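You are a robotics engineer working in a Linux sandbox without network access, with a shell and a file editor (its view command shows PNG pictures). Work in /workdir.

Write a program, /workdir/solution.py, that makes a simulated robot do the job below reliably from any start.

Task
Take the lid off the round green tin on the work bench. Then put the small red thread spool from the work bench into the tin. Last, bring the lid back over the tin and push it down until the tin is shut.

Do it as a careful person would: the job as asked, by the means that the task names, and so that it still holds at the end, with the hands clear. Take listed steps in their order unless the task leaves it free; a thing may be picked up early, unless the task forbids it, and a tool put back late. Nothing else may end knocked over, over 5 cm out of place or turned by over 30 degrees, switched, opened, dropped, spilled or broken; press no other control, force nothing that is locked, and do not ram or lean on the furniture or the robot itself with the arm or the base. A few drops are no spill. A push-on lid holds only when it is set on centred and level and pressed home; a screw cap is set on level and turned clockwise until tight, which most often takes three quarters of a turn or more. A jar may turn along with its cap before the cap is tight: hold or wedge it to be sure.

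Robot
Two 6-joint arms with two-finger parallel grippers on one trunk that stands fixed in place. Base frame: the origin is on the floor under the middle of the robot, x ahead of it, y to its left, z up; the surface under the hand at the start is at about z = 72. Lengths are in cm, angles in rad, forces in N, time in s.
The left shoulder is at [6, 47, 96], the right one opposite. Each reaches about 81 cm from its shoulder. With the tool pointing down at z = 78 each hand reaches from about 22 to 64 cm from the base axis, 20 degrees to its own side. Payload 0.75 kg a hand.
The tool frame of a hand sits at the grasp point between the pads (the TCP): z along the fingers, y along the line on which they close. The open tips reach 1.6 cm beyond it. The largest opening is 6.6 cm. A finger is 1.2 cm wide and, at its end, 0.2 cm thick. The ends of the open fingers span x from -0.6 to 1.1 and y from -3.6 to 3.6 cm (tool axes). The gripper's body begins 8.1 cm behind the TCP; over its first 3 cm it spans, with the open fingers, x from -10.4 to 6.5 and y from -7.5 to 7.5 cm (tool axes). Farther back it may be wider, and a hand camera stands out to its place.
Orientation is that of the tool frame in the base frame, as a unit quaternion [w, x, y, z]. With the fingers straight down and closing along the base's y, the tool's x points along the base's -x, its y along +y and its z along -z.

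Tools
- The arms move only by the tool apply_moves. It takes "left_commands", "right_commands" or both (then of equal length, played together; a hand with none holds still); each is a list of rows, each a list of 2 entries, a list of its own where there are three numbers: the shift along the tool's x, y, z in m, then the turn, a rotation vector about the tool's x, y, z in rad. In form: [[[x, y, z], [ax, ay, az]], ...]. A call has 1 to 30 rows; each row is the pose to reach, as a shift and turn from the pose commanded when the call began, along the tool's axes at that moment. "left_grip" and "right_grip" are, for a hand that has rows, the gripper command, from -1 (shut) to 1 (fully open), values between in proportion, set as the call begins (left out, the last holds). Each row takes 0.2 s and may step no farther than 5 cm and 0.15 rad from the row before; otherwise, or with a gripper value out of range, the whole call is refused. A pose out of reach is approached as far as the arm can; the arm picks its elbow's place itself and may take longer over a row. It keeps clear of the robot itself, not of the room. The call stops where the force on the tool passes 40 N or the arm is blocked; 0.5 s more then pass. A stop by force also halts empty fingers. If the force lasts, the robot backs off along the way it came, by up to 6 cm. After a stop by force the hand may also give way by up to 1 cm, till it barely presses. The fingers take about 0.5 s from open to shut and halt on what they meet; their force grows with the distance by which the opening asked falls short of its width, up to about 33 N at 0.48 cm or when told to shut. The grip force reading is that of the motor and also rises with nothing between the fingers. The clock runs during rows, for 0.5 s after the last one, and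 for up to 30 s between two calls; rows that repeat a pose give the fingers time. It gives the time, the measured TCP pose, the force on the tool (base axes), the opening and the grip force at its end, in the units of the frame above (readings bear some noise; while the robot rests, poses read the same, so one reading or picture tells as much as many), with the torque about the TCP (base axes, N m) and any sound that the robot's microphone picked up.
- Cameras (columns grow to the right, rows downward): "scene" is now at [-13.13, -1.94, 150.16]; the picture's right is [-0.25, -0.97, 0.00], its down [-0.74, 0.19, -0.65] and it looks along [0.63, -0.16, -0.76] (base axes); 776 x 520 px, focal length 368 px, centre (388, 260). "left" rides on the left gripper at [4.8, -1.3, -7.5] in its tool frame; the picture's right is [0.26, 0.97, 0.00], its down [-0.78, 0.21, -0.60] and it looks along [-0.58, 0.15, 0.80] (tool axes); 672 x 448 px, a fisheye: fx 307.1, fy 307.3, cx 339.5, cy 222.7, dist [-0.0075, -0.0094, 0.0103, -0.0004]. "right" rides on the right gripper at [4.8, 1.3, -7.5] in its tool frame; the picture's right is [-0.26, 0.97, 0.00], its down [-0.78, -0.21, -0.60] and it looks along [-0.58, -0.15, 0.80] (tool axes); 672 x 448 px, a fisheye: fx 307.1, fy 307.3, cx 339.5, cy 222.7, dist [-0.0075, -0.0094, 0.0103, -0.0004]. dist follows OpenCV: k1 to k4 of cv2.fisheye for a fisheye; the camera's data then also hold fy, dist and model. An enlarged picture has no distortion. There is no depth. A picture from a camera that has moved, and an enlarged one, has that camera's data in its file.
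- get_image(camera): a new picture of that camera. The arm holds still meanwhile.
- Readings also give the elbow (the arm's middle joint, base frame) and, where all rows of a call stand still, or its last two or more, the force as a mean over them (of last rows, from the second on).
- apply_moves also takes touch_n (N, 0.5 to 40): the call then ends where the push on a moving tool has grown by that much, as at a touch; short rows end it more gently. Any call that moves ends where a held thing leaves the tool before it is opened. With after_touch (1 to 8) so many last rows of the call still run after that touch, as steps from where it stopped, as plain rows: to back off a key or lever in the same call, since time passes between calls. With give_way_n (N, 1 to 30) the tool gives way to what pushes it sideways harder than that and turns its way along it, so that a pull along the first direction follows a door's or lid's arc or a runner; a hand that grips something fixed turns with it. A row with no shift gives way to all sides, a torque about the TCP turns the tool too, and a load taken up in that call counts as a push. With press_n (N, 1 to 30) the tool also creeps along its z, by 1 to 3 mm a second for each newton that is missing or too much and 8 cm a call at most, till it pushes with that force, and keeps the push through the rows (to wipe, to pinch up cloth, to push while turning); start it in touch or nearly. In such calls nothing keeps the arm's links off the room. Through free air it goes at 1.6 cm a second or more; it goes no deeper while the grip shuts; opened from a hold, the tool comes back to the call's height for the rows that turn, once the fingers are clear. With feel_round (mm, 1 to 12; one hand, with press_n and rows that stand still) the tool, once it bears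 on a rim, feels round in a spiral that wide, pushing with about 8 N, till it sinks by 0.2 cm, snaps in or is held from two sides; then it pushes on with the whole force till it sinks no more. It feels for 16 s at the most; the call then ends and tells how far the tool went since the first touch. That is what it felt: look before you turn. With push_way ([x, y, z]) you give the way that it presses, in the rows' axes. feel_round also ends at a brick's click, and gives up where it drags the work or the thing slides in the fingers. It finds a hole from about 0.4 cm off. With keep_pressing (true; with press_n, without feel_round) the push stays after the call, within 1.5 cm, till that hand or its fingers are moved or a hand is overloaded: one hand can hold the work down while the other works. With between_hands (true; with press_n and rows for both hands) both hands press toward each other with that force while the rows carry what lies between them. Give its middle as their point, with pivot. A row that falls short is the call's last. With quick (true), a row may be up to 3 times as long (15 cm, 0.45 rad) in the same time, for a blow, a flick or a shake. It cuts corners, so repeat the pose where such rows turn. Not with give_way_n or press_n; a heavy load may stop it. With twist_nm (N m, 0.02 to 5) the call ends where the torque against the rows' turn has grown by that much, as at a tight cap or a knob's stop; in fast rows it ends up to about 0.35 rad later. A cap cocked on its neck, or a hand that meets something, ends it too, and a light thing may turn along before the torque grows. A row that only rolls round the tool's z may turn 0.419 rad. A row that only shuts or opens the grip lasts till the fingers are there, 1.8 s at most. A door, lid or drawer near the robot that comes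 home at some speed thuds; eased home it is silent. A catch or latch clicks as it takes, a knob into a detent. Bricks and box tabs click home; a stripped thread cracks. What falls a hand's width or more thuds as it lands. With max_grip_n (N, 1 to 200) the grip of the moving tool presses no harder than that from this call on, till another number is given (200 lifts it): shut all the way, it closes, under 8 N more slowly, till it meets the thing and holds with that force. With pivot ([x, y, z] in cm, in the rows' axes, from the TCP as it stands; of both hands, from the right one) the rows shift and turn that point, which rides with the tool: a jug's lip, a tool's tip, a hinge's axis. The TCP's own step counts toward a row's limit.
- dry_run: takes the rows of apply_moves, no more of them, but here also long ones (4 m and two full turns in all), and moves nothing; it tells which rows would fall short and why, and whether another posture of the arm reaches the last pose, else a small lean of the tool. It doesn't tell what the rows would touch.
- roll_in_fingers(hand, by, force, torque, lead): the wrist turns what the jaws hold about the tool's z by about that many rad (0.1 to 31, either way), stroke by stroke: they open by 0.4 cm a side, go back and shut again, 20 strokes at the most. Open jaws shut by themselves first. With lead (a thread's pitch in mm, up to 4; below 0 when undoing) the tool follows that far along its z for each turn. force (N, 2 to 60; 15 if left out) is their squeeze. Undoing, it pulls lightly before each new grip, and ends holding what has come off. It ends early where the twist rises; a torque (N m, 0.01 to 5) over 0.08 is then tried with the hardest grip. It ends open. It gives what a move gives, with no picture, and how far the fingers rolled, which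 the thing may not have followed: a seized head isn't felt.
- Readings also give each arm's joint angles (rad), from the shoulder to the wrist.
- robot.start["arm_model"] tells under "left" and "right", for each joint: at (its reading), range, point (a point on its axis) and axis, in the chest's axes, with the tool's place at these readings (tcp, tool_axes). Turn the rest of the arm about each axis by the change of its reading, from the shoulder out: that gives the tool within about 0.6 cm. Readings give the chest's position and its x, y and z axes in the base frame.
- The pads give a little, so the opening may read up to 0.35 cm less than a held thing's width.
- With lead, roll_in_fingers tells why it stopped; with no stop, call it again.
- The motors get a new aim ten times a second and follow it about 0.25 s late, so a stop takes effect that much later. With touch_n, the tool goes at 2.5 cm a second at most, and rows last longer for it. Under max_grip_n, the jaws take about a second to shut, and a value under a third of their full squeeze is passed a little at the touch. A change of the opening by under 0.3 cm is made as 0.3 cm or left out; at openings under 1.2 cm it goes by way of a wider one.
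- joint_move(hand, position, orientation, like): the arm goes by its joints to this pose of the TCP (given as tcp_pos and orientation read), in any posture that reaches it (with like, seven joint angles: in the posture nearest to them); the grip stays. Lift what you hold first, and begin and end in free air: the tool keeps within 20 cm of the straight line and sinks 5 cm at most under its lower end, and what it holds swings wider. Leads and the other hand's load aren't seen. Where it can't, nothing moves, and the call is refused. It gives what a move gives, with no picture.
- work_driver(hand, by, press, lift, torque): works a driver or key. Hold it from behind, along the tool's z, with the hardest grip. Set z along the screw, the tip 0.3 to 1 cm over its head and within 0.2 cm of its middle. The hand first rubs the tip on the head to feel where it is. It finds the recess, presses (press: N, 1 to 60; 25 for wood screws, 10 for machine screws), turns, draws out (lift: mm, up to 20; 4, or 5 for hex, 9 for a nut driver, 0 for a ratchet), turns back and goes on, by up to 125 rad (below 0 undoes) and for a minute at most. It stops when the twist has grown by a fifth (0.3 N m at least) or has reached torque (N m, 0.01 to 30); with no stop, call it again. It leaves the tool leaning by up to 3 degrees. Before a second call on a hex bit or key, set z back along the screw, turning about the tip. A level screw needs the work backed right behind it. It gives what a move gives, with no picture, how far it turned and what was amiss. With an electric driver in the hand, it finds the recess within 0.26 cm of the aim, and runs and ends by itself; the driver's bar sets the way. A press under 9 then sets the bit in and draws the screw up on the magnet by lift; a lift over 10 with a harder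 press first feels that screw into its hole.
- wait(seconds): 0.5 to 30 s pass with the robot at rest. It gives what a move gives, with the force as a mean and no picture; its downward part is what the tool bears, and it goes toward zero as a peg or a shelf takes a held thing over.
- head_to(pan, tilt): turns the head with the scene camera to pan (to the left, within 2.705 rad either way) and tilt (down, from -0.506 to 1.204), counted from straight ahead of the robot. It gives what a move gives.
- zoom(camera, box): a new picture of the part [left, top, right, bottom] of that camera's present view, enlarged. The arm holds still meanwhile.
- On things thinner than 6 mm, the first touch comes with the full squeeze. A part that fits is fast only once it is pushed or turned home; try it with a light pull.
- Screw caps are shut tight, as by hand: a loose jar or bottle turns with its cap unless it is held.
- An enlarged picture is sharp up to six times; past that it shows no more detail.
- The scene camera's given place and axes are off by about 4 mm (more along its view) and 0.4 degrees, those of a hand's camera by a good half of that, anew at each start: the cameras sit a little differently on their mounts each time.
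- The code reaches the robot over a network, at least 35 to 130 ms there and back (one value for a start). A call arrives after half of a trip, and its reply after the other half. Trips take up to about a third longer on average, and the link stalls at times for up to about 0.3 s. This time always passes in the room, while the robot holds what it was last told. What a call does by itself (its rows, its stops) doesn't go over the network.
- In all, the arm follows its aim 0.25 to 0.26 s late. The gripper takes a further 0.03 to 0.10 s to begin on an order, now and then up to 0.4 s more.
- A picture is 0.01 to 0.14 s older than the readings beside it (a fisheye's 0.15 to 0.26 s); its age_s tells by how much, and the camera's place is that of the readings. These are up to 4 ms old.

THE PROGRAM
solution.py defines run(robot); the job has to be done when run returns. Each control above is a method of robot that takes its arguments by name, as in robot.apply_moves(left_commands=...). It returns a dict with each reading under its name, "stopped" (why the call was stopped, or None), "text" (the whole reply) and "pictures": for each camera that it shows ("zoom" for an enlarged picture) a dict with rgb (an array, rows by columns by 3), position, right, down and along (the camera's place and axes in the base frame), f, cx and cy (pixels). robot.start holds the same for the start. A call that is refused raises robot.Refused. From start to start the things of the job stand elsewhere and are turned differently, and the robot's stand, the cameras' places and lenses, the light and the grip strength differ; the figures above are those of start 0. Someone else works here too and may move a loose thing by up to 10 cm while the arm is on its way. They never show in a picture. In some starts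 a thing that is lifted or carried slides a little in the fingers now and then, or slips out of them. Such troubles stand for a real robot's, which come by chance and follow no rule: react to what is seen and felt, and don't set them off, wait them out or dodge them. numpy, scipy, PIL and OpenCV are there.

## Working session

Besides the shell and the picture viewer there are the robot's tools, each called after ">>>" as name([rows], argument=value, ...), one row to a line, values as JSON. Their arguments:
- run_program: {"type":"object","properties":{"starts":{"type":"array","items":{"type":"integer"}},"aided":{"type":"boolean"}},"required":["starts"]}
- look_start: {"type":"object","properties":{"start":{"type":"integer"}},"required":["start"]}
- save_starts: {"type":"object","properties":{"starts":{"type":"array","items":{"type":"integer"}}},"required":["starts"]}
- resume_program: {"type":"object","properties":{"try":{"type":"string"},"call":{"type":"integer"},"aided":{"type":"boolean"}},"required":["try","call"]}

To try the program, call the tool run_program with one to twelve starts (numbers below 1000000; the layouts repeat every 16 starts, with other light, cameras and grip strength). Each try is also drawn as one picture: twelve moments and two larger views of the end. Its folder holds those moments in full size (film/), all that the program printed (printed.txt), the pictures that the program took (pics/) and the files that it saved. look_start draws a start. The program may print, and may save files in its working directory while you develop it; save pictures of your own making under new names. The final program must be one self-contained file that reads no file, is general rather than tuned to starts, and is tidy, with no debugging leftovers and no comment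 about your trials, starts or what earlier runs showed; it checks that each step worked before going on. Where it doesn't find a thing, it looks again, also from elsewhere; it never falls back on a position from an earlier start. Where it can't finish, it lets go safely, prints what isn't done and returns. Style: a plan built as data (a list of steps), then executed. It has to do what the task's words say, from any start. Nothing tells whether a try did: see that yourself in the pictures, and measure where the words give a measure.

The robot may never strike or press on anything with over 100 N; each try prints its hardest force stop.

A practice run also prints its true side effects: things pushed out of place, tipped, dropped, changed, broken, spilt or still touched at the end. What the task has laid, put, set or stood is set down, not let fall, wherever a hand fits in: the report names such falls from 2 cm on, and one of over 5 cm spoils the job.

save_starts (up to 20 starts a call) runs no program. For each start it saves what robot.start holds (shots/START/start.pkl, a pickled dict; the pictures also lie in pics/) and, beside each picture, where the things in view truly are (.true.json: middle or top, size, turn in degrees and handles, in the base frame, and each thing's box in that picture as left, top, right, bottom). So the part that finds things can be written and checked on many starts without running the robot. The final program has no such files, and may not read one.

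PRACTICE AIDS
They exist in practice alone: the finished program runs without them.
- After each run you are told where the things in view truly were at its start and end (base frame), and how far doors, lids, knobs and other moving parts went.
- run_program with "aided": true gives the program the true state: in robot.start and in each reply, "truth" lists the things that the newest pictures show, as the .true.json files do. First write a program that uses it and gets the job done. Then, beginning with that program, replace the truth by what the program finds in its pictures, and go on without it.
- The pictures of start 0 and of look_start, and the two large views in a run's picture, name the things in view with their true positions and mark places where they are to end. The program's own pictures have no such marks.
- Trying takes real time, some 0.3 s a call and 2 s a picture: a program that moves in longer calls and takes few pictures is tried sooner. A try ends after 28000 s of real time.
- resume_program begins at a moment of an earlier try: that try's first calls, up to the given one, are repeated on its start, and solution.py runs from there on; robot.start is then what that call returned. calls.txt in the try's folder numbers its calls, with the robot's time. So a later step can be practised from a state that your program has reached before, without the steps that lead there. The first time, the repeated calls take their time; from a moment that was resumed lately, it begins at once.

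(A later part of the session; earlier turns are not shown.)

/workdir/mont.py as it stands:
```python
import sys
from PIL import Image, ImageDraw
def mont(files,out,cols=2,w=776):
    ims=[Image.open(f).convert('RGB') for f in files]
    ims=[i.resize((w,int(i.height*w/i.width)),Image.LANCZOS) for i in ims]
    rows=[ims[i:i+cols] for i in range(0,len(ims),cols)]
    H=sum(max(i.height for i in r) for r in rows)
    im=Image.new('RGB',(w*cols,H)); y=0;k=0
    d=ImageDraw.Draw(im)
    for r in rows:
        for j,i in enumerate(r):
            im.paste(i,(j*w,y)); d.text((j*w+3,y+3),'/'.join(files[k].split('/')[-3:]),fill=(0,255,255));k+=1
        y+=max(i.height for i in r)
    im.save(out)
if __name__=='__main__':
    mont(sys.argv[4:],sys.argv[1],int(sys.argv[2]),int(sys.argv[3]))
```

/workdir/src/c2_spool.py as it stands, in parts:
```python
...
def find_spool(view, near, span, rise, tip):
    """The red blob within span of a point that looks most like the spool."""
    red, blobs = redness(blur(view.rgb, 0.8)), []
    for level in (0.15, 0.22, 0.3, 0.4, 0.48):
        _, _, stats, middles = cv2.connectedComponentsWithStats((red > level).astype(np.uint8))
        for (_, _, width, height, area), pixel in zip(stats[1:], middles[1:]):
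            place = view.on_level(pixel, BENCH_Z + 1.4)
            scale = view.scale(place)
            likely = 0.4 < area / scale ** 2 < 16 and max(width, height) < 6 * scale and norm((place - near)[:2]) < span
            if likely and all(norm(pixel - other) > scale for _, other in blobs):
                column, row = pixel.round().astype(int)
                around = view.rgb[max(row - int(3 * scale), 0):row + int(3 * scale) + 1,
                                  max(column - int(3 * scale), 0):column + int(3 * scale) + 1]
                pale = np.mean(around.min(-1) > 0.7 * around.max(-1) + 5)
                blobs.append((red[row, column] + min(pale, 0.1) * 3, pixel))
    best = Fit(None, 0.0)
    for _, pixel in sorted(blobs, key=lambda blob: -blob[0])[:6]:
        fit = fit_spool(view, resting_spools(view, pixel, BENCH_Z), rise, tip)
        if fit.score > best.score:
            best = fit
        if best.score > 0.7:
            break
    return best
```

```bash
cd /workdir; sed -i 's/0.4 < area/0.25 < area/' src/c2_spool.py; python3 t2.py | sed 's/array//g'
```

```text
008_start6 1 True 0.16 (([-0.05, -0.17, -0.16]), ([-4.06,  1.39])) 0.3
008_start6 2 False 0.75 (([ 0.21, -0.85,  0.05]), ([-0.16, -0.04])) 0.3
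008_start6 3 True 0.51 (([-0.04,  0.01, -0.24]), ([-1.79,  1.68])) 0.2
008_start13 1 True 0.23 (([0.68, 0.91, 0.33]), ([-4.56, -0.69])) 0.2
008_start13 2 False 0.77 (([ 0.28, -0.2 ,  0.05]), ([-0.16, -0.03])) 0.2
008_start13 3 True 0.33 (([0.16, 0.56, 0.13]), ([-4.18, -0.64])) 0.2
0 0.61 (([0.31, 0.36, 0.05]), ([-0.29, -0.13])) 1.1
1 0.59 (([ 0.17, -0.68,  0.05]), ([-0.38, -0.03])) 0.8
2 0.55 (([-0.06,  0.27,  0.05]), ([-0.29, -0.14])) 1.2
3 0.59 (([-0.32, -0.03,  0.05]), ([-0.35, -0.09])) 1.2
4 0.63 (([0.46, 0.22, 0.05]), ([-0.25, -0.2 ])) 0.5
5 0.63 (([-0.78, -0.32,  0.05]), ([-0.27, -0.11])) 0.9
6 0.59 (([ 0.23, -0.8 ,  0.05]), ([-0.29, -0.09])) 0.9
7 0.43 (([1.04, 0.02, 0.05]), ([-0.38, -0.16])) 0.8
8 0.62 (([-0.32,  0.08,  0.05]), ([-0.3 , -0.07])) 0.9
9 0.68 (([ 0.46, -0.13,  0.05]), ([-0.23, -0.09])) 1.2
10 0.65 (([-0.36, -0.4 ,  0.05]), ([-0.21, -0.08])) 0.9
11 0.63 (([ 0.62, -0.18,  0.05]), ([-0.3 , -0.07])) 1.1
12 0.61 (([0.26, 0.41, 0.05]), ([-0.33, -0.13])) 0.8
13 0.44 (([ 0.34, -0.17,  0.05]), ([-0.41, -0.05])) 0.2
14 0.69 (([-0.15, -0.24,  0.05]), ([-0.26, -0.03])) 0.9
15 0.61 (([0.29, 0.53, 0.05]), ([-0.28, -0.12])) 0.9
```

View /tmp/m.png

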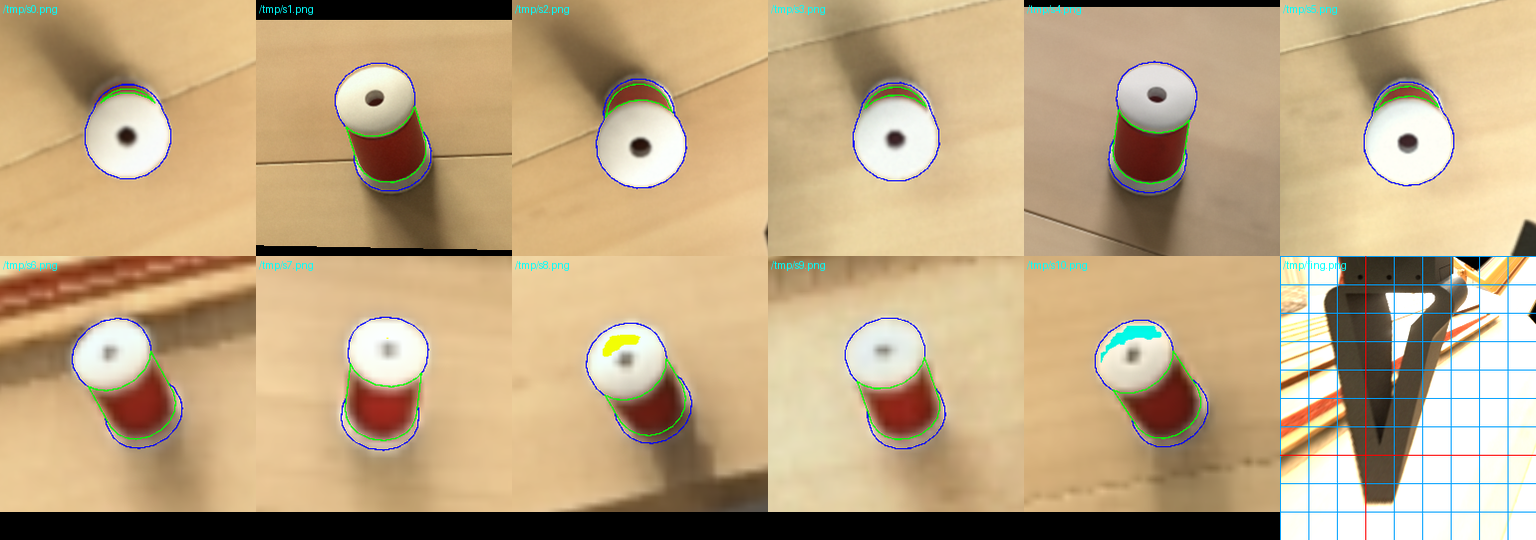

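```bash
cd /workdir && ls -la . src && cat src/a_head.py src/b_view.py
```

```text
.:
total 80
drwxr-xr-x  7 agent agent 4096 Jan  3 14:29 .
drwxr-xr-x 22 root  root  4096 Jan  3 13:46 ..
-rw-r--r--  1 agent agent 1079 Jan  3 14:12 an1.py
-rw-r--r--  1 agent agent  492 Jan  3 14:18 an2.py
-rw-r--r--  1 agent agent 1362 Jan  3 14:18 exp.py
-rw-r--r--  1 agent agent 5431 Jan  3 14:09 lib0.py
-rw-r--r--  1 agent agent  692 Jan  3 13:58 mont.py
drwxr-xr-x  2 agent agent 4096 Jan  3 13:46 pics
drwxr-xr-x 11 agent agent 4096 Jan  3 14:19 runs
drwxr-xr-x 38 agent agent 4096 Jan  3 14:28 shots
-rw-r--r--  1 agent agent 6793 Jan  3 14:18 solution.py
drwxr-xr-x  2 agent agent 4096 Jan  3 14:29 src
drwxr-xr-x  3 agent agent 4096 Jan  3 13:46 start0
-rw-r--r--  1 agent agent  639 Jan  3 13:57 summ.py
-rw-r--r--  1 agent agent 1087 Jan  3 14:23 t1.py
-rw-r--r--  1 agent agent 1597 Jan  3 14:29 t2.py
-rw-r--r--  1 agent agent 1134 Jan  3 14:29 t3.py
-rw-r--r--  1 agent agent 1274 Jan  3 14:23 vt.py

src:
total 60
drwxr-xr-x 2 agent agent 4096 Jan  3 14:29 .
drwxr-xr-x 7 agent agent 4096 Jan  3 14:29 ..
-rw-r--r-- 1 agent agent 1415 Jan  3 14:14 a_head.py
-rw-r--r-- 1 agent agent 6052 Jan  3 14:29 b_view.py
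-rw-r--r-- 1 agent agent 8876 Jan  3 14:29 c1_green.py
-rw-r--r-- 1 agent agent 5783 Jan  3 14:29 c2_spool.py
-rw-r--r-- 1 agent agent 6282 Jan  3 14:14 d_arm.py
-rw-r--r-- 1 agent agent 4486 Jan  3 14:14 st2.py
-rw-r--r-- 1 agent agent  601 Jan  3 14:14 x_dbg.py
"""Open the green tin, put the red thread spool into it and push the lid home again.

Lengths are in cm and angles in rad. A "pose" of a round thing is its origin and its axis.
"""
from collections import namedtuple

import cv2
import numpy as np
from scipy.optimize import least_squares
from scipy.spatial.transform import Rotation

UP = np.array([0.0, 0.0, 1.0])
BENCH_Z = 72.0
MAX_OPENING = 6.6


class Setback(Exception):
    """A step did not work out; the plan may take it up again."""


# ---------------------------------------------------------------- geometry

def unit(v):
    v = np.asarray(v, float)
    return v / np.maximum(np.linalg.norm(v, axis=-1, keepdims=True), 1e-12)


def norm(v):
    return float(np.linalg.norm(v))


def turn(rotvec):
    return Rotation.from_rotvec(rotvec).as_matrix()


def rotvec_of(matrix):
    return Rotation.from_matrix(matrix).as_rotvec()


def angle_between(a, b):
    return float(np.arctan2(norm(np.cross(a, b)), np.dot(a, b)))


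def swing(a, b):
    """The shortest turn that takes direction a to direction b."""
    return turn(unit(np.cross(a, b)) * angle_between(a, b))


def at_height(point, z):
    return np.array([point[0], point[1], z])


def tool_axes(heading, lean=0.0):
    """Fingers down, the camera behind them as seen along heading, the tips leaning ahead."""
    return turn(UP * heading) @ turn([0.0, -lean, 0.0]) @ np.diag([-1.0, 1.0, -1.0])


# ---------------------------------------------------------------- pictures

Pose = namedtuple("Pose", "origin axis")
Fit = namedtuple("Fit", "pose score")

# Outlines as (radius, height) along the axis, from the origin in the middle of the underside.
TIN_RADIUS, TIN_HEIGHT, TIN_FLOOR = 9.8, 8.5, 0.15
TIN_SHAPE = [(9.7, 0.0), (TIN_RADIUS, 0.12), (TIN_RADIUS, TIN_HEIGHT)]
LID_RADIUS, LID_SEAT, KNOB_HEIGHT, KNOB_WIDTH = 10.1, 7.1, 3.15, 2.0
LID_SHAPE = [(LID_RADIUS, 0.0), (LID_RADIUS, 1.25), (10.02, 1.45), (9.85, 1.55)]
SPOOL_RADIUS, SPOOL_HEIGHT, THREAD_RADIUS, FLANGE = 1.4, 4.3, 1.27, 0.5
WOOD = np.array([1.2, 1.0, 0.7])


def along(pose, height):
    return pose.origin + height * pose.axis


def rings(pose, shape, count):
    """Points on the circles of a round shape, one row of points for each circle."""
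    angles = np.linspace(0, 2 * np.pi, count, endpoint=False)
    side = unit(np.cross(pose.axis, [0.6, 0.1, 0.79] if abs(pose.axis[2]) < 0.3 else [1.0, 0.0, 0.0]))
    circle = np.outer(np.cos(angles), side) + np.outer(np.sin(angles), np.cross(pose.axis, side))
    return np.array([along(pose, height) + radius * circle for radius, height in shape])


def blur(image, sigma):
    return cv2.GaussianBlur(image, (0, 0), sigma)


def ramp(values, low, high):
    return np.clip((values - low) / (high - low), 0.0, 1.0)


def greenness(rgb):
    """About -0.1 on wood, 0 on grey and 0.3 on the green paint."""
    return np.minimum(1.1 * rgb[..., 1] - rgb[..., 0], 0.92 * rgb[..., 1] - rgb[..., 2]) / (rgb[..., 1] + 15)


def greyness(rgb):
    """About -0.1 on wood and paint, and 0.2 on bare steel."""
    return rgb[..., 2] / (rgb[..., :2].max(-1) + 1) - 0.68


def redness(rgb):
    """About 0.07 on wood and 0.5 on the thread."""
    return (rgb[..., 0] - rgb[..., 1:].max(-1)) / (rgb.sum(-1) + 30)


def darkness(rgb):
    """1 on the dull dark grey of the robot itself."""
    top = rgb.max(-1)
    return (1 - ramp(top, 95, 125)) * (1 - ramp((top - rgb.min(-1)) / (top + 25), 0.2, 0.3))


def balanced(rgb):
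    """The picture without its colour cast, going by the wood in it."""
    rgb = np.asarray(rgb, np.float32)
    some = rgb[::3, ::3].reshape(-1, 3)
    warmth = 1 - some[:, 2] / (some[:, 0] + 1)
    wood = some[(some[:, 0] > 130) & (some[:, 0] < 250) & (some[:, 0] > some[:, 1]) & (np.abs(warmth - 0.48) < 0.14)]
    if len(wood) < 0.03 * len(some):
        return rgb
    return rgb * np.clip(WOOD / np.median(wood / wood[:, 1:2], 0), 0.9, 1.1).astype(np.float32)


class View:
    """A picture with its camera."""

    def __init__(self, picture, balance=True):
        self.rgb = balanced(picture["rgb"]) if balance else picture["rgb"]
        self.eye = np.array(picture["position"], float)
        self.axes = np.array([picture["right"], picture["down"], picture["along"]], float)
        self.focal = np.array([picture["f"], picture.get("fy", picture["f"])], float)
        self.centre = np.array([picture["cx"], picture["cy"]], float) - 0.5
        self.dist = picture["dist"] if picture.get("model") == "fisheye" else None
        self.size = np.array(self.rgb.shape[1::-1])

    def stretch(self, angle):
        return 1 + sum(k * angle ** (2 * i + 2) for i, k in enumerate(self.dist))

    def project(self, points):
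        local = (np.asarray(points, float) - self.eye) @ self.axes.T
        if self.dist is None:
            return self.centre + self.focal * local[..., :2] / np.maximum(local[..., 2:], 1e-3)
        angle = np.arctan2(np.linalg.norm(local[..., :2], axis=-1, keepdims=True), local[..., 2:])
        return self.centre + self.focal * unit(local[..., :2]) * angle * self.stretch(angle)

    def rays(self, pixels):
        flat = (np.asarray(pixels, float) - self.centre) / self.focal
        radius = np.linalg.norm(flat, axis=-1, keepdims=True)
        angle = np.arctan(radius)
        if self.dist is not None:
            angle = radius
            for _ in range(5):
                angle = radius / self.stretch(angle)
        return np.concatenate([unit(flat) * np.sin(angle), np.cos(angle)], -1) @ self.axes

    def on_level(self, pixels, z):
        """Where the rays through these pixels meet the height z."""
        rays = self.rays(pixels)
        return self.eye + rays * (z - self.eye[2]) / np.minimum(rays[..., 2:], -1e-3)

    def scale(self, point):
        """Pixels for a centimetre at that point."""
        way = np.asarray(point) - self.eye
        return self.focal[0] / (norm(way) if self.dist is not None else max(way @ self.axes[2], 1.0))

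    def shows(self, pixels, margin=2):
        return np.all((pixels >= margin) & (pixels <= self.size - 1 - margin), axis=-1)

    @staticmethod
    def sample(image, pixels):
        """The values of an image at a table of pixels."""
        pixels = np.clip(pixels, -1e4, 1e4).astype(np.float32)
        return cv2.remap(image, pixels[..., 0], pixels[..., 1], cv2.INTER_LINEAR, borderMode=cv2.BORDER_REPLICATE)

    def outline(self, pose, shape, count=160):
        """Evenly spread points in space that make the silhouette of a convex round shape."""
        points = rings(pose, shape, 120).reshape(-1, 3)
        local = (points - self.eye) @ swing(unit(points.mean(0) - self.eye), UP).T
        flat = (1e3 * local[:, :2] / np.maximum(local[:, 2:], 0.1)).astype(np.float32)
        hull = points[cv2.convexHull(flat, returnPoints=False)[:, 0]]
        hull = np.vstack([hull, hull[:1]])
        run = np.r_[0, np.cumsum(np.linalg.norm(np.diff(self.project(hull), axis=0), axis=1))]
        stations = np.linspace(0, run[-1], count, endpoint=False)
        return np.column_stack([np.interp(stations, run, column) for column in hull.T])

    def cover(self, pose, shape, grow=0.0):
        """Mask of the pixels that a round shape covers."""
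        mask = np.zeros(self.rgb.shape[:2], np.uint8)
        edge = self.project(self.outline(pose, [(radius + grow, height) for radius, height in shape], 60))
        cv2.fillPoly(mask, [np.clip(edge, -1e4, 1e4).round().astype(np.int32)], 1)
        return mask > 0
```

```bash
cd /workdir && cat src/c1_green.py src/c2_spool.py
```

```text
# ---------------------------------------------------------------- finding the lid and the tin

def outward(pixels, inside):
    """Unit normals of a closed curve, pointing away from a pixel within it."""
    tangent = unit(np.roll(pixels, -1, 0) - np.roll(pixels, 1, 0))
    normals = np.column_stack([tangent[:, 1], -tangent[:, 0]])
    return normals * np.sign(((pixels - inside) * normals).sum(1, keepdims=True))


def find_edges(view, pixels, normals, steel, reach):
    """Where the green (or the steel) ends along each normal, and whether it does so clearly and in the open."""
    step, gap = 0.5, 7
    offsets = np.arange(-reach - gap * step, reach + gap * step + 0.01, step)
    tangents = normals[:, ::-1] * [1, -1]
    lines = pixels[:, None] + offsets[None, :, None] * normals[:, None]
    colours = np.mean([view.sample(view.rgb, lines + k * tangents[:, None]) for k in (-1.5, -0.5, 0.5, 1.5)], 0)
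    colours = cv2.GaussianBlur(colours, (9, 1), 1.5)
    change = np.linalg.norm(colours[:, gap + 1:1 - gap] - colours[:, gap - 1:-1 - gap], axis=-1)
    tint = np.where(steel[:, None], greyness(colours), greenness(colours))
    inner, outer = tint[:, :-2 * gap], tint[:, 2 * gap:]
    drop = ramp(inner - outer, 0.04, 0.2) * ramp(inner, -0.02, 0.06) * (1 - 0.8 * ramp(outer, 0.1, 0.25))
    merit = change * drop * np.exp(-0.5 * (offsets[gap:-gap] / reach) ** 2)
    rows, best = np.arange(len(pixels)), np.clip(merit.argmax(1), 1, change.shape[1] - 2)
    before, peak, after = (change[rows, best + k] for k in (-1, 0, 1))
    fine = np.clip(0.5 * (before - after) / np.minimum(before - 2 * peak + after, -1e-3), -1, 1)
    edges = pixels + (offsets[gap + best] + step * fine)[:, None] * normals
    clear = (merit[rows, best] > 3) & (darkness(colours[rows, best + 2 * gap]) < 0.5) & view.shows(edges, 5)
    return edges, clear


def fit_edges(view, pose, edges_of, free, reach, knob=None):
    """Draw a pose onto the edges in a picture. The score is the share of edge points that agree.

    edges_of(pose) gives points in space, their normals in the picture and which of them lie on steel.
    Of x, y, z and two tilts the first `free` are fitted; knob is the pixel at which the lid's knob is seen.
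    """
    scale, start = view.scale(pose.origin), pose

    def moved(x):
        x = np.r_[x, np.zeros(6 - free)]
        return pose.origin + x[:3], turn(x[3:] / 10)

    for share in (1.0, 0.6, 0.3, 0.15, 0.0):
        span = max(share * reach * scale, 2.5)
        points, normals, steel = edges_of(pose)
        edges, clear = find_edges(view, view.project(points), normals, steel, span)
        if clear.sum() < 15:
            return Fit(start, 0.0)
        arms, normals, edges = points[clear] - pose.origin, normals[clear], edges[clear]

        def misses(x):
            origin, spin = moved(x)
            miss = ((view.project(origin + arms @ spin.T) - edges) * normals).sum(1)
            if knob is not None:
                miss = np.r_[miss, np.tile(0.3 * (view.project(origin + KNOB_HEIGHT * spin @ pose.axis) - knob), 12)]
            return np.r_[miss, 0.5 * x]

        x = least_squares(misses, np.zeros(free), loss="cauchy", f_scale=max(0.2 * span, 0.6), max_nfev=15).x
        agree = np.abs(misses(x)[:len(arms)]) < 1.0
        origin, spin = moved(x)
        pose = Pose(origin, spin @ pose.axis)
    return Fit(pose, float(agree.sum() / len(points)))


def fit_lid(view, pose, knob=None, reach=1.0):
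    def edges_of(pose):
        points = view.outline(pose, LID_SHAPE, 240)
        return points, outward(view.project(points), view.project(along(pose, 0.7))), np.zeros(len(points), bool)
    return fit_edges(view, pose, edges_of, 5, reach, knob)


def fit_tin(view, pose, free, rim, lid=None, reach=1.0):
    """Fit the foot and the sides of the tin, and its open rim if asked, as far as the lid does not hide them."""
    hidden = np.zeros(view.rgb.shape[:2], np.float32)
    if lid is not None:
        hidden[view.cover(lid, LID_SHAPE, 0.2)] = 1

    def edges_of(pose):
        body, mouth = view.outline(pose, TIN_SHAPE, 240), rings(pose, TIN_SHAPE[-1:], 200)[0]
        points = np.vstack([body, mouth])
        normals = np.vstack([outward(view.project(body), view.project(along(pose, TIN_HEIGHT / 2))),
                             outward(view.project(mouth), view.project(along(pose, TIN_HEIGHT)))])
        steel = np.arange(len(points)) >= len(body)
        used = np.where(steel, rim, (points - pose.origin) @ pose.axis < LID_SEAT)
        used &= view.sample(hidden, view.project(points)[None])[0] < 0.01
        used |= used.sum() < 30
        return points[used], normals[used], steel[used]
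    return fit_edges(view, pose, edges_of, free, reach)


def knob_pixels(view, scale):
    """Middles of the spots of a knob's size that green surrounds, the clearest first."""
    shrink = min(1.0, 6.0 / scale)
    green = ramp(greenness(blur(view.rgb, 0.8)), 0.08, 0.22).astype(np.float32)
    small = cv2.resize(green, None, fx=shrink, fy=shrink, interpolation=cv2.INTER_AREA)
    size = scale * shrink
    distance = np.hypot(*np.mgrid[-14:15, -14:15]) / size
    ring, core = (distance > 1.35) & (distance < 2.1), distance < 0.65
    merit = cv2.filter2D(small, -1, (ring / ring.sum() - core / core.sum()).astype(np.float32))
    peaks = np.argwhere((merit > 0.3) & (merit == cv2.dilate(merit, np.ones((9, 9)))))
    found = []
    for row, column in sorted(peaks, key=lambda peak: -merit[tuple(peak)])[:4]:
        pixel = (np.array([column, row]) + 0.5) / shrink - 0.5
        spokes = rings(Pose(np.zeros(3), UP), [(1.0, 0.0)], 40)[0, :, :2]
        radii = np.arange(0.4 * scale, 1.6 * scale, 0.5)
        plain = view.sample(green, pixel + spokes[:, None] * radii[None, :, None]) < 0.5
        ends = plain.any(1) & ~plain[:, -1]
        if ends.sum() >= 16:
            rim = pixel + spokes[ends] * radii[len(radii) - 1 - plain[ends, ::-1].argmax(1), None]
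            pixel = least_squares(lambda x: np.linalg.norm(rim - x[:2], axis=1) - x[2], np.r_[pixel, 0.9 * scale],
                                  loss="soft_l1", f_scale=0.08 * scale).x[:2]
        found.append(pixel)
    return found


def find_lid(view, near, heights, axes):
    """The lid whose knob is in view, tried with the knob at these heights and the lid along these axes."""
    scale = view.scale(near)
    green = ramp(greenness(blur(view.rgb, max(0.15 * scale, 0.8))), 0.0, 0.12).astype(np.float32)
    robot = darkness(blur(view.rgb, 1.0)).astype(np.float32)
    probes = np.array([rings(Pose(-KNOB_HEIGHT * axis, axis), [(9.2, 1.1), (11.1, 0.6)], 40) for axis in axes])
    guesses = []
    for pixel in knob_pixels(view, scale):
        for z in heights:
            knob = view.on_level(pixel, z)
            inner, outer = np.moveaxis(view.project(knob + probes), 1, 0)
            within, beyond = view.sample(green, inner), view.sample(green, outer)
            telling = view.shows(outer) * (1 - view.sample(robot, outer))
            merit = (telling * (within * (1 - beyond) - 2 * (1 - within))).mean(1)
            merit -= knob[2] + probes[:, 1, :, 2].min(1) < BENCH_Z - 2.0
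            best = merit.argmax()
            guesses.append((merit[best], Pose(knob - KNOB_HEIGHT * axes[best], axes[best]), pixel))
    guesses.sort(key=lambda guess: -guess[0])
    fits = [fit_lid(view, pose, pixel) for merit, pose, pixel in guesses[:4] if merit > 0.1]
    return max(fits, key=lambda fit: fit.score, default=Fit(None, 0.0))


def place_of_tin(view, near, span, lid=None):
    """Roughly where the tin stands, within span of a point, going by its green wall; None if it does not show."""
    smooth = blur(view.rgb, 1.0)
    unknown = darkness(smooth) > 0.5
    if lid is not None:
        unknown |= view.cover(lid, LID_SHAPE, 0.3)
    vote = np.where(unknown, 0, 2 * ramp(greenness(smooth), -0.02, 0.1) - 1).astype(np.float32)
    steps = np.arange(-span, span + 0.1, 0.7)
    places = at_height(near, BENCH_Z) + np.stack(np.meshgrid(steps, steps, [0.0]), -1).reshape(-1, 3)
    facing = np.arctan2(*(view.eye - places)[:, 1::-1].T)[:, None] + np.linspace(-1.15, 1.15, 15)
    spokes = np.stack([np.cos(facing), np.sin(facing), np.zeros_like(facing)], -1)
    merit = 0
    for weight, radius, height in ((1.5, TIN_RADIUS, 1.0), (1, TIN_RADIUS, 2.5), (1, TIN_RADIUS, 6.3), (-1.5, 10.6, 0)):
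        pixels = view.project(places[:, None] + radius * spokes + height * UP)
        merit = merit + weight * (view.sample(vote, pixels) * view.shows(pixels)).mean(1)
    return Pose(places[merit.argmax()], UP) if merit.max() > 2.3 else None


def tilted_axes(axis, most, step):
    """Directions spread over a cone round an axis."""
    grid = np.arange(-np.floor(most / step), np.floor(most / step) + 1) * step
    return np.array([swing(UP, axis) @ turn([a, b, 0]) @ UP for a in grid for b in grid if np.hypot(a, b) <= most])


# ---------------------------------------------------------------- finding the spool

def close_up(view, point, half=4.6, scale=7.0):
    """A small undistorted view aimed at a point, with so many pixels for a centimetre there."""
    distance, size = norm(point - view.eye), int(2 * half * scale)
    right, down, ahead = view.axes @ swing(view.axes[2], unit(point - view.eye)).T
    offsets = (np.arange(size) + 0.5 - size / 2) / scale
    pixels = view.project(point + offsets[None, :, None] * right + offsets[:, None, None] * down)
    rgb = view.sample(blur(view.rgb, max(0.4 * view.scale(point) / scale, 0.3)), pixels)
    return View(dict(rgb=rgb * view.shows(pixels)[..., None], position=view.eye, right=right, down=down, along=ahead,
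                     f=scale * distance, cx=size / 2, cy=size / 2), balance=False)


def draw_spool(view, pose, grid, softness):
    """How much of each pixel is thread and how much is flange, for a spool with its middle at the origin."""
    if pose.axis @ (view.eye - pose.origin) < 0:
        pose = Pose(pose.origin, -pose.axis)
    end, core = SPOOL_HEIGHT / 2, SPOOL_HEIGHT / 2 - FLANGE
    circles = view.project(rings(pose, [(SPOOL_RADIUS, -end + 0.1), (SPOOL_RADIUS, -core), (THREAD_RADIUS, -core),
                                        (THREAD_RADIUS, core), (SPOOL_RADIUS, core), (SPOOL_RADIUS, end - 0.1)], 32))
    way = circles[-1].mean(0) - circles[0].mean(0)
    angles = np.arctan2(way[1], way[0]) + np.linspace(0, 2 * np.pi, 20, endpoint=False)
    normals = np.array([np.cos(angles), np.sin(angles)], np.float32)
    heights = normals.T @ grid
    bounds = (circles.reshape(3, -1, 2) @ normals).max(1).astype(np.float32)
    far, thread, near = (0.5 - 0.5 * np.tanh((heights - bound[:, None]).max(0) / softness) for bound in bounds)
    return thread * (1 - near), near + far * (1 - thread) * (1 - near)


def fit_spool(view, guesses, rise, tip):
    """The best fit from several poses that share a place; rise and tip say how far height and tilt may be off."""
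    view = close_up(view, guesses[0].origin)
    rgb = view.rgb.reshape(-1, 3)
    grid = np.indices(view.rgb.shape[:2])[::-1].reshape(2, -1).astype(np.float32)
    red = ramp(redness(rgb), 0.1, 0.32)
    white = ramp(rgb.min(1) / (rgb.max(1) + 10), 0.55, 0.8) * ramp(rgb.max(1), 90, 140)
    seen = 1 - darkness(rgb)
    ground = np.average(white, weights=seen + 1e-6)

    def refine(guess, softness, steps, x):
        across = unit(np.cross(guess.axis, [0.0, 0.0, 1.0] if abs(guess.axis[2]) < 0.7 else [1.0, 0.0, 0.0]))
        pivots = np.array([across, np.cross(guess.axis, across)])
        stiffness = np.array([0.05, 0.05, 1 / rise, 0.1 / tip, 0.1 / tip if abs(guess.axis[2]) > 0.7 else 0.05])

        def pose_at(x):
            return Pose(guess.origin + x[:3], turn(0.1 * x[3:] @ pivots) @ guess.axis)

        def misses(x):
            thread, flange = draw_spool(view, pose_at(x), grid, softness)
            pale = flange + ground * (1 - flange - thread)
            return np.r_[seen * (thread - red), 0.8 * seen * (pale - white), 1.5 * stiffness * x]

        for _ in range(steps):
            miss = misses(x)
            slope = np.array([(misses(x + 0.03 * way) - miss) / 0.03 for way in np.eye(5)])
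            x = x - np.clip(np.linalg.solve(slope @ slope.T + 0.5 * np.eye(5), slope @ miss), -0.8, 0.8)
        return norm(misses(x)), x, pose_at(x)

    rough = [(*refine(guess, 2.5, 4, np.zeros(5)), guess) for guess in guesses]
    _, _, pose = min((refine(guess, 1.0, 6, x) for _, x, _, guess in sorted(rough, key=lambda r: r[0])[:2]),
                     key=lambda result: result[0])
    thread, flange = draw_spool(view, pose, grid, 1.0)
    halo = sum(draw_spool(view, pose, grid, 5.0)) > 0.1
    overlap = (seen * halo * np.minimum(thread, red)).sum() / ((seen * halo * np.maximum(thread, red)).sum() + 5)
    paleness = (seen * flange * white).sum() / ((seen * flange).sum() + 5)
    return Fit(pose, float(overlap * min(1.0, paleness / 0.55)))


def resting_spools(view, pixel, floor):
    """The ways in which a spool may stand or lie on a level, its thread seen at a pixel."""
    upright = Pose(at_height(view.on_level(pixel, floor + 1.3), floor + SPOOL_HEIGHT / 2), UP)
    middle = view.on_level(pixel, floor + SPOOL_RADIUS)
    return [upright] + [Pose(middle, np.array([np.cos(a), np.sin(a), 0.0])) for a in np.arange(4) * np.pi / 4]


def find_spool(view, near, span, rise, tip):
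    """The red blob within span of a point that looks most like the spool."""
    red, blobs = redness(blur(view.rgb, 0.8)), []
    for level in (0.15, 0.22, 0.3, 0.4, 0.48):
        _, _, stats, middles = cv2.connectedComponentsWithStats((red > level).astype(np.uint8))
        for (_, _, width, height, area), pixel in zip(stats[1:], middles[1:]):
            place = view.on_level(pixel, BENCH_Z + 1.4)
            scale = view.scale(place)
            likely = 0.25 < area / scale ** 2 < 16 and max(width, height) < 6 * scale and norm((place - near)[:2]) < span
            if likely and all(norm(pixel - other) > scale for _, other in blobs):
                column, row = pixel.round().astype(int)
                around = view.rgb[max(row - int(3 * scale), 0):row + int(3 * scale) + 1,
                                  max(column - int(3 * scale), 0):column + int(3 * scale) + 1]
                pale = np.mean(around.min(-1) > 0.7 * around.max(-1) + 5)
                blobs.append((red[row, column] + min(pale, 0.1) * 3, pixel))
    best = Fit(None, 0.0)
    for _, pixel in sorted(blobs, key=lambda blob: -blob[0])[:6]:
        fit = fit_spool(view, resting_spools(view, pixel, BENCH_Z), rise, tip)
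        if fit.score > best.score:
            best = fit
        if best.score > 0.7:
            break
    return best
```

```bash
cd /workdir && cat src/d_arm.py src/x_dbg.py vt.py; ls runs; cat shots/0/*.true.json 2>/dev/null | head -80; ls shots/0 shots/0/pics
```

```text
# ---------------------------------------------------------------- arms

class Chain:
    """Kinematics of one arm, from the model that the robot gives at the start."""

    JOINTS = [0, 1, 3, 4, 5, 6]

    def __init__(self, start, side):
        model = start["arm_model"][side]
        chest, axes = np.array(start["chest position"]), np.array(start["chest axes"])
        self.q0 = np.array(model["at"])[self.JOINTS]
        self.limits = np.array(model["range"])[self.JOINTS]
        self.points = np.array(model["point"])[self.JOINTS] @ axes + chest
        self.axes = unit(np.array(model["axis"])[self.JOINTS] @ axes)
        self.tcp0 = np.array(model["tcp"]) @ axes + chest
        self.tool0 = turn(rotvec_of((np.array(model["tool_axes"]) @ axes).T))
        self.shoulder = self.points[1]

    def forward(self, q):
        """Tool position, tool axes and Jacobian at the joint angles q."""
        rot, shift, points, axes = np.eye(3), np.zeros(3), [], []
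        for axis, point, step in zip(self.axes, self.points, turn(self.axes * (q - self.q0)[:, None])):
            points.append(rot @ point + shift)
            axes.append(rot @ axis)
            shift, rot = shift + rot @ (point - step @ point), rot @ step
        tcp, axes = rot @ self.tcp0 + shift, np.array(axes)
        return tcp, rot @ self.tool0, np.vstack([np.cross(axes, tcp - np.array(points)).T, axes.T])

    def inverse(self, pos, rot, q):
        """Joint angles near q for a tool pose, and by how much they miss it."""
        weight = np.array([1.0, 1.0, 1.0, 20.0, 20.0, 20.0])
        low, high = self.limits[:, 0] + 0.04, self.limits[:, 1] - 0.04
        low[2] = 0.3
        for _ in range(40):
            tcp, tool, jac = self.forward(q)
            miss = weight * np.r_[pos - tcp, rotvec_of(rot @ tool.T)]
            if norm(miss) < 2e-3:
                break
            jac = jac * weight[:, None]
            step = np.linalg.solve(jac.T @ jac + 0.3 * np.eye(6), jac.T @ miss)
            q = np.clip(q + step * min(1.0, 0.3 / np.abs(step).max()), low, high)
        return q, norm(miss)


class Arm:
    """Straight moves of one hand, with each joint led by as much as its friction holds it back."""

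    FRICTION = np.array([0.004, 0.019, 0.006, 0.005, 0.007, 0.005])

    def __init__(self, rig, side):
        self.rig, self.side = rig, side
        self.chain = Chain(rig.state, side)
        self.lead = np.zeros(6)

    def read(self, name):
        return self.rig.state[f"{self.side}_{name}"]

    @property
    def pos(self):
        return np.array(self.read("tcp_pos"), float)

    @property
    def rot(self):
        w, x, y, z = self.read("orientation")
        return Rotation.from_quat([x, y, z, w]).as_matrix()

    @property
    def joints(self):
        return np.array(self.read("joint angles"), float)[Chain.JOINTS]

    @property
    def opening(self):
        return float(self.read("opening"))

    @property
    def force(self):
        return np.array(self.read("contact_force"), float)

    def bearing(self, point):
        """Direction and level distance from the shoulder to a point."""
        way = (np.asarray(point) - self.chain.shoulder)[:2]
        return float(np.arctan2(way[1], way[0])), norm(way)

    def move(self, pos, rot=None, speed=10.0, touching=False, **options):
        """Go straight to a pose, easing in and out; speed is the mean, in cm/s."""
        q = start = self.joints
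        tcp, tool, _ = self.chain.forward(q)
        shift = np.asarray(pos, float) - self.pos
        spin = np.zeros(3) if rot is None else rotvec_of(rot @ self.rot.T)
        count = int(np.clip(np.ceil(max(norm(shift) / speed, norm(spin) / 0.35) / 0.2), 2, 29))
        aims, lead, anchor = [], self.lead.copy(), q.copy()
        for share in 0.5 - 0.5 * np.cos(np.pi * np.arange(1, count + 1) / count):
            q, miss = self.chain.inverse(tcp + share * shift, turn(share * spin) @ tool, q)
            if miss > 1.5:
                raise Setback(f"the {self.side} hand cannot reach that far")
            moving = np.abs(q - anchor) > 0.0015
            lead = np.where(moving, np.sign(q - anchor) * self.FRICTION, lead)
            anchor = np.where(moving, q, anchor)
            aims.append(q + lead)
        return self.send(start, aims, touching, options)

    def send(self, start, aims, touching, options):
        """Play joint aims as rows, and keep track of how far the aim leads each joint."""
        tcp, tool, _ = self.chain.forward(start + self.lead)
        rows = []
        for aim in aims:
            pos, rot, _ = self.chain.forward(aim)
            rows.append([(tool.T @ (pos - tcp) / 100).tolist(), rotvec_of(tool.T @ rot).tolist()])
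        reply = self.rig.call("apply_moves", **{f"{self.side}_commands": rows}, **options)
        self.lead = aims[-1] - self.joints
        if not touching or reply["stopped"]:
            self.lead = np.clip(self.lead, -1.25 * self.FRICTION, 1.25 * self.FRICTION)
        return reply

    def settle(self, pos, rot=None, within=0.15, speed=6.0):
        """Move, and correct until the hand rests at the pose."""
        rot = self.rot if rot is None else rot
        for _ in range(4):
            self.move(pos, rot, speed)
            if norm(self.pos - pos) < within:
                break

    def grip(self, opening, **options):
        """Set the opening with the arm at rest."""
        rows = [[[0.0] * 3, [0.0] * 3]] * 4
        command = 2 * float(np.clip(opening / MAX_OPENING, 0, 1)) - 1
        self.rig.call("apply_moves", **{f"{self.side}_commands": rows, f"{self.side}_grip": command}, **options)


class Rig:
    """The robot, with its latest readings and the sounds heard so far."""

    def __init__(self, robot):
        self.robot = robot
        self.state = dict(robot.start)
        self.sounds = []
        self.left, self.right = Arm(self, "left"), Arm(self, "right")

    def call(self, name, **arguments):
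        try:
            reply = getattr(self.robot, name)(**arguments)
        except self.robot.Refused as refusal:
            raise Setback(f"{name} was refused: {refusal}") from refusal
        self.state.update(reply)
        self.sounds += [line for line in reply["text"].splitlines() if line.startswith("heard")]
        return reply

import pickle
np.set_printoptions(precision=2,suppress=True,linewidth=200)
def TR(rig): return {t['name']:t for t in rig.state.get('truth',[])}
def show(arm,tag=''):
    L=arm.rig.state; h=arm.side
    T=TR(arm.rig)
    print(tag,h[0],'t',L['t'],'p',arm.pos,'F',L[h+'_contact_force'],'lead',(arm.lead*1000).round().astype(int),'o',L[h+'_opening'],L['stopped'] or '', *[l for l in L['text'].split('\n') if not l.startswith(('t:','left_','right_','chest','head p','right joints','left joints','taken'))],
      *[f"{n[:3]}{T[n]['centre']}/{T[n].get('tilt')}" for n in ('lid','biscuit tin') if n in T])
import pickle,sys,time,glob,json
src=''.join(open(f'/workdir/src/{n}.py').read() for n in ('a_head','b_view','c1_green'))
import os
if os.path.exists('/workdir/src/c2_spool.py'): src+=open('/workdir/src/c2_spool.py').read()
exec(src)
np.set_printoptions(precision=2,suppress=True,linewidth=200)
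from PIL import Image
import mont
def draw(view,items,f,up=1):
    im=cv2.resize(view.rgb.astype(np.uint8),None,fx=up,fy=up,interpolation=cv2.INTER_CUBIC)
    for pose,shape,col in items:
        if pose is None: continue
        for u in view.project(np.vstack([view.outline(pose,shape,90)]+([rings(pose,shape[-1:],60)[0]] if shape is TIN_SHAPE else [])+([[along(pose,KNOB_HEIGHT)]] if shape is LID_SHAPE else []))):
            if np.abs(u).max()<5000: cv2.circle(im,tuple((((u+.5)*up-.5)*16).astype(int)),16,col,-1,cv2.LINE_AA,4)
    Image.fromarray(im).save(f); return f
def tilt(p): return np.degrees(p.axis[:2])
def truth(tr):
    T={t['name']:t for t in tr or []}; o={}
    if 'lid' in T: o['lid']=np.array(T['lid']['centre'])-[0,0,1.68]; o['lt']=T['lid']['tilt']
    if 'biscuit tin' in T: o['tin']=np.array(T['biscuit tin']['centre'])-[0,0,4.2]
    if 'thread spool' in T: o['spool']=np.array(T['thread spool']['centre']); o['st']=T['thread spool']['tilt']
    return o
002_start0
003_start0
004_start2
005_start2
006_start2
006_start7
007_start2
008_start13
008_start6
shots/0:
pics
start.pkl

shots/0/pics:
000_left.json
000_left.png
000_left.true.json
000_right.json
000_right.png
000_right.true.json
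000_scene.json
000_scene.png
000_scene.true.json
```

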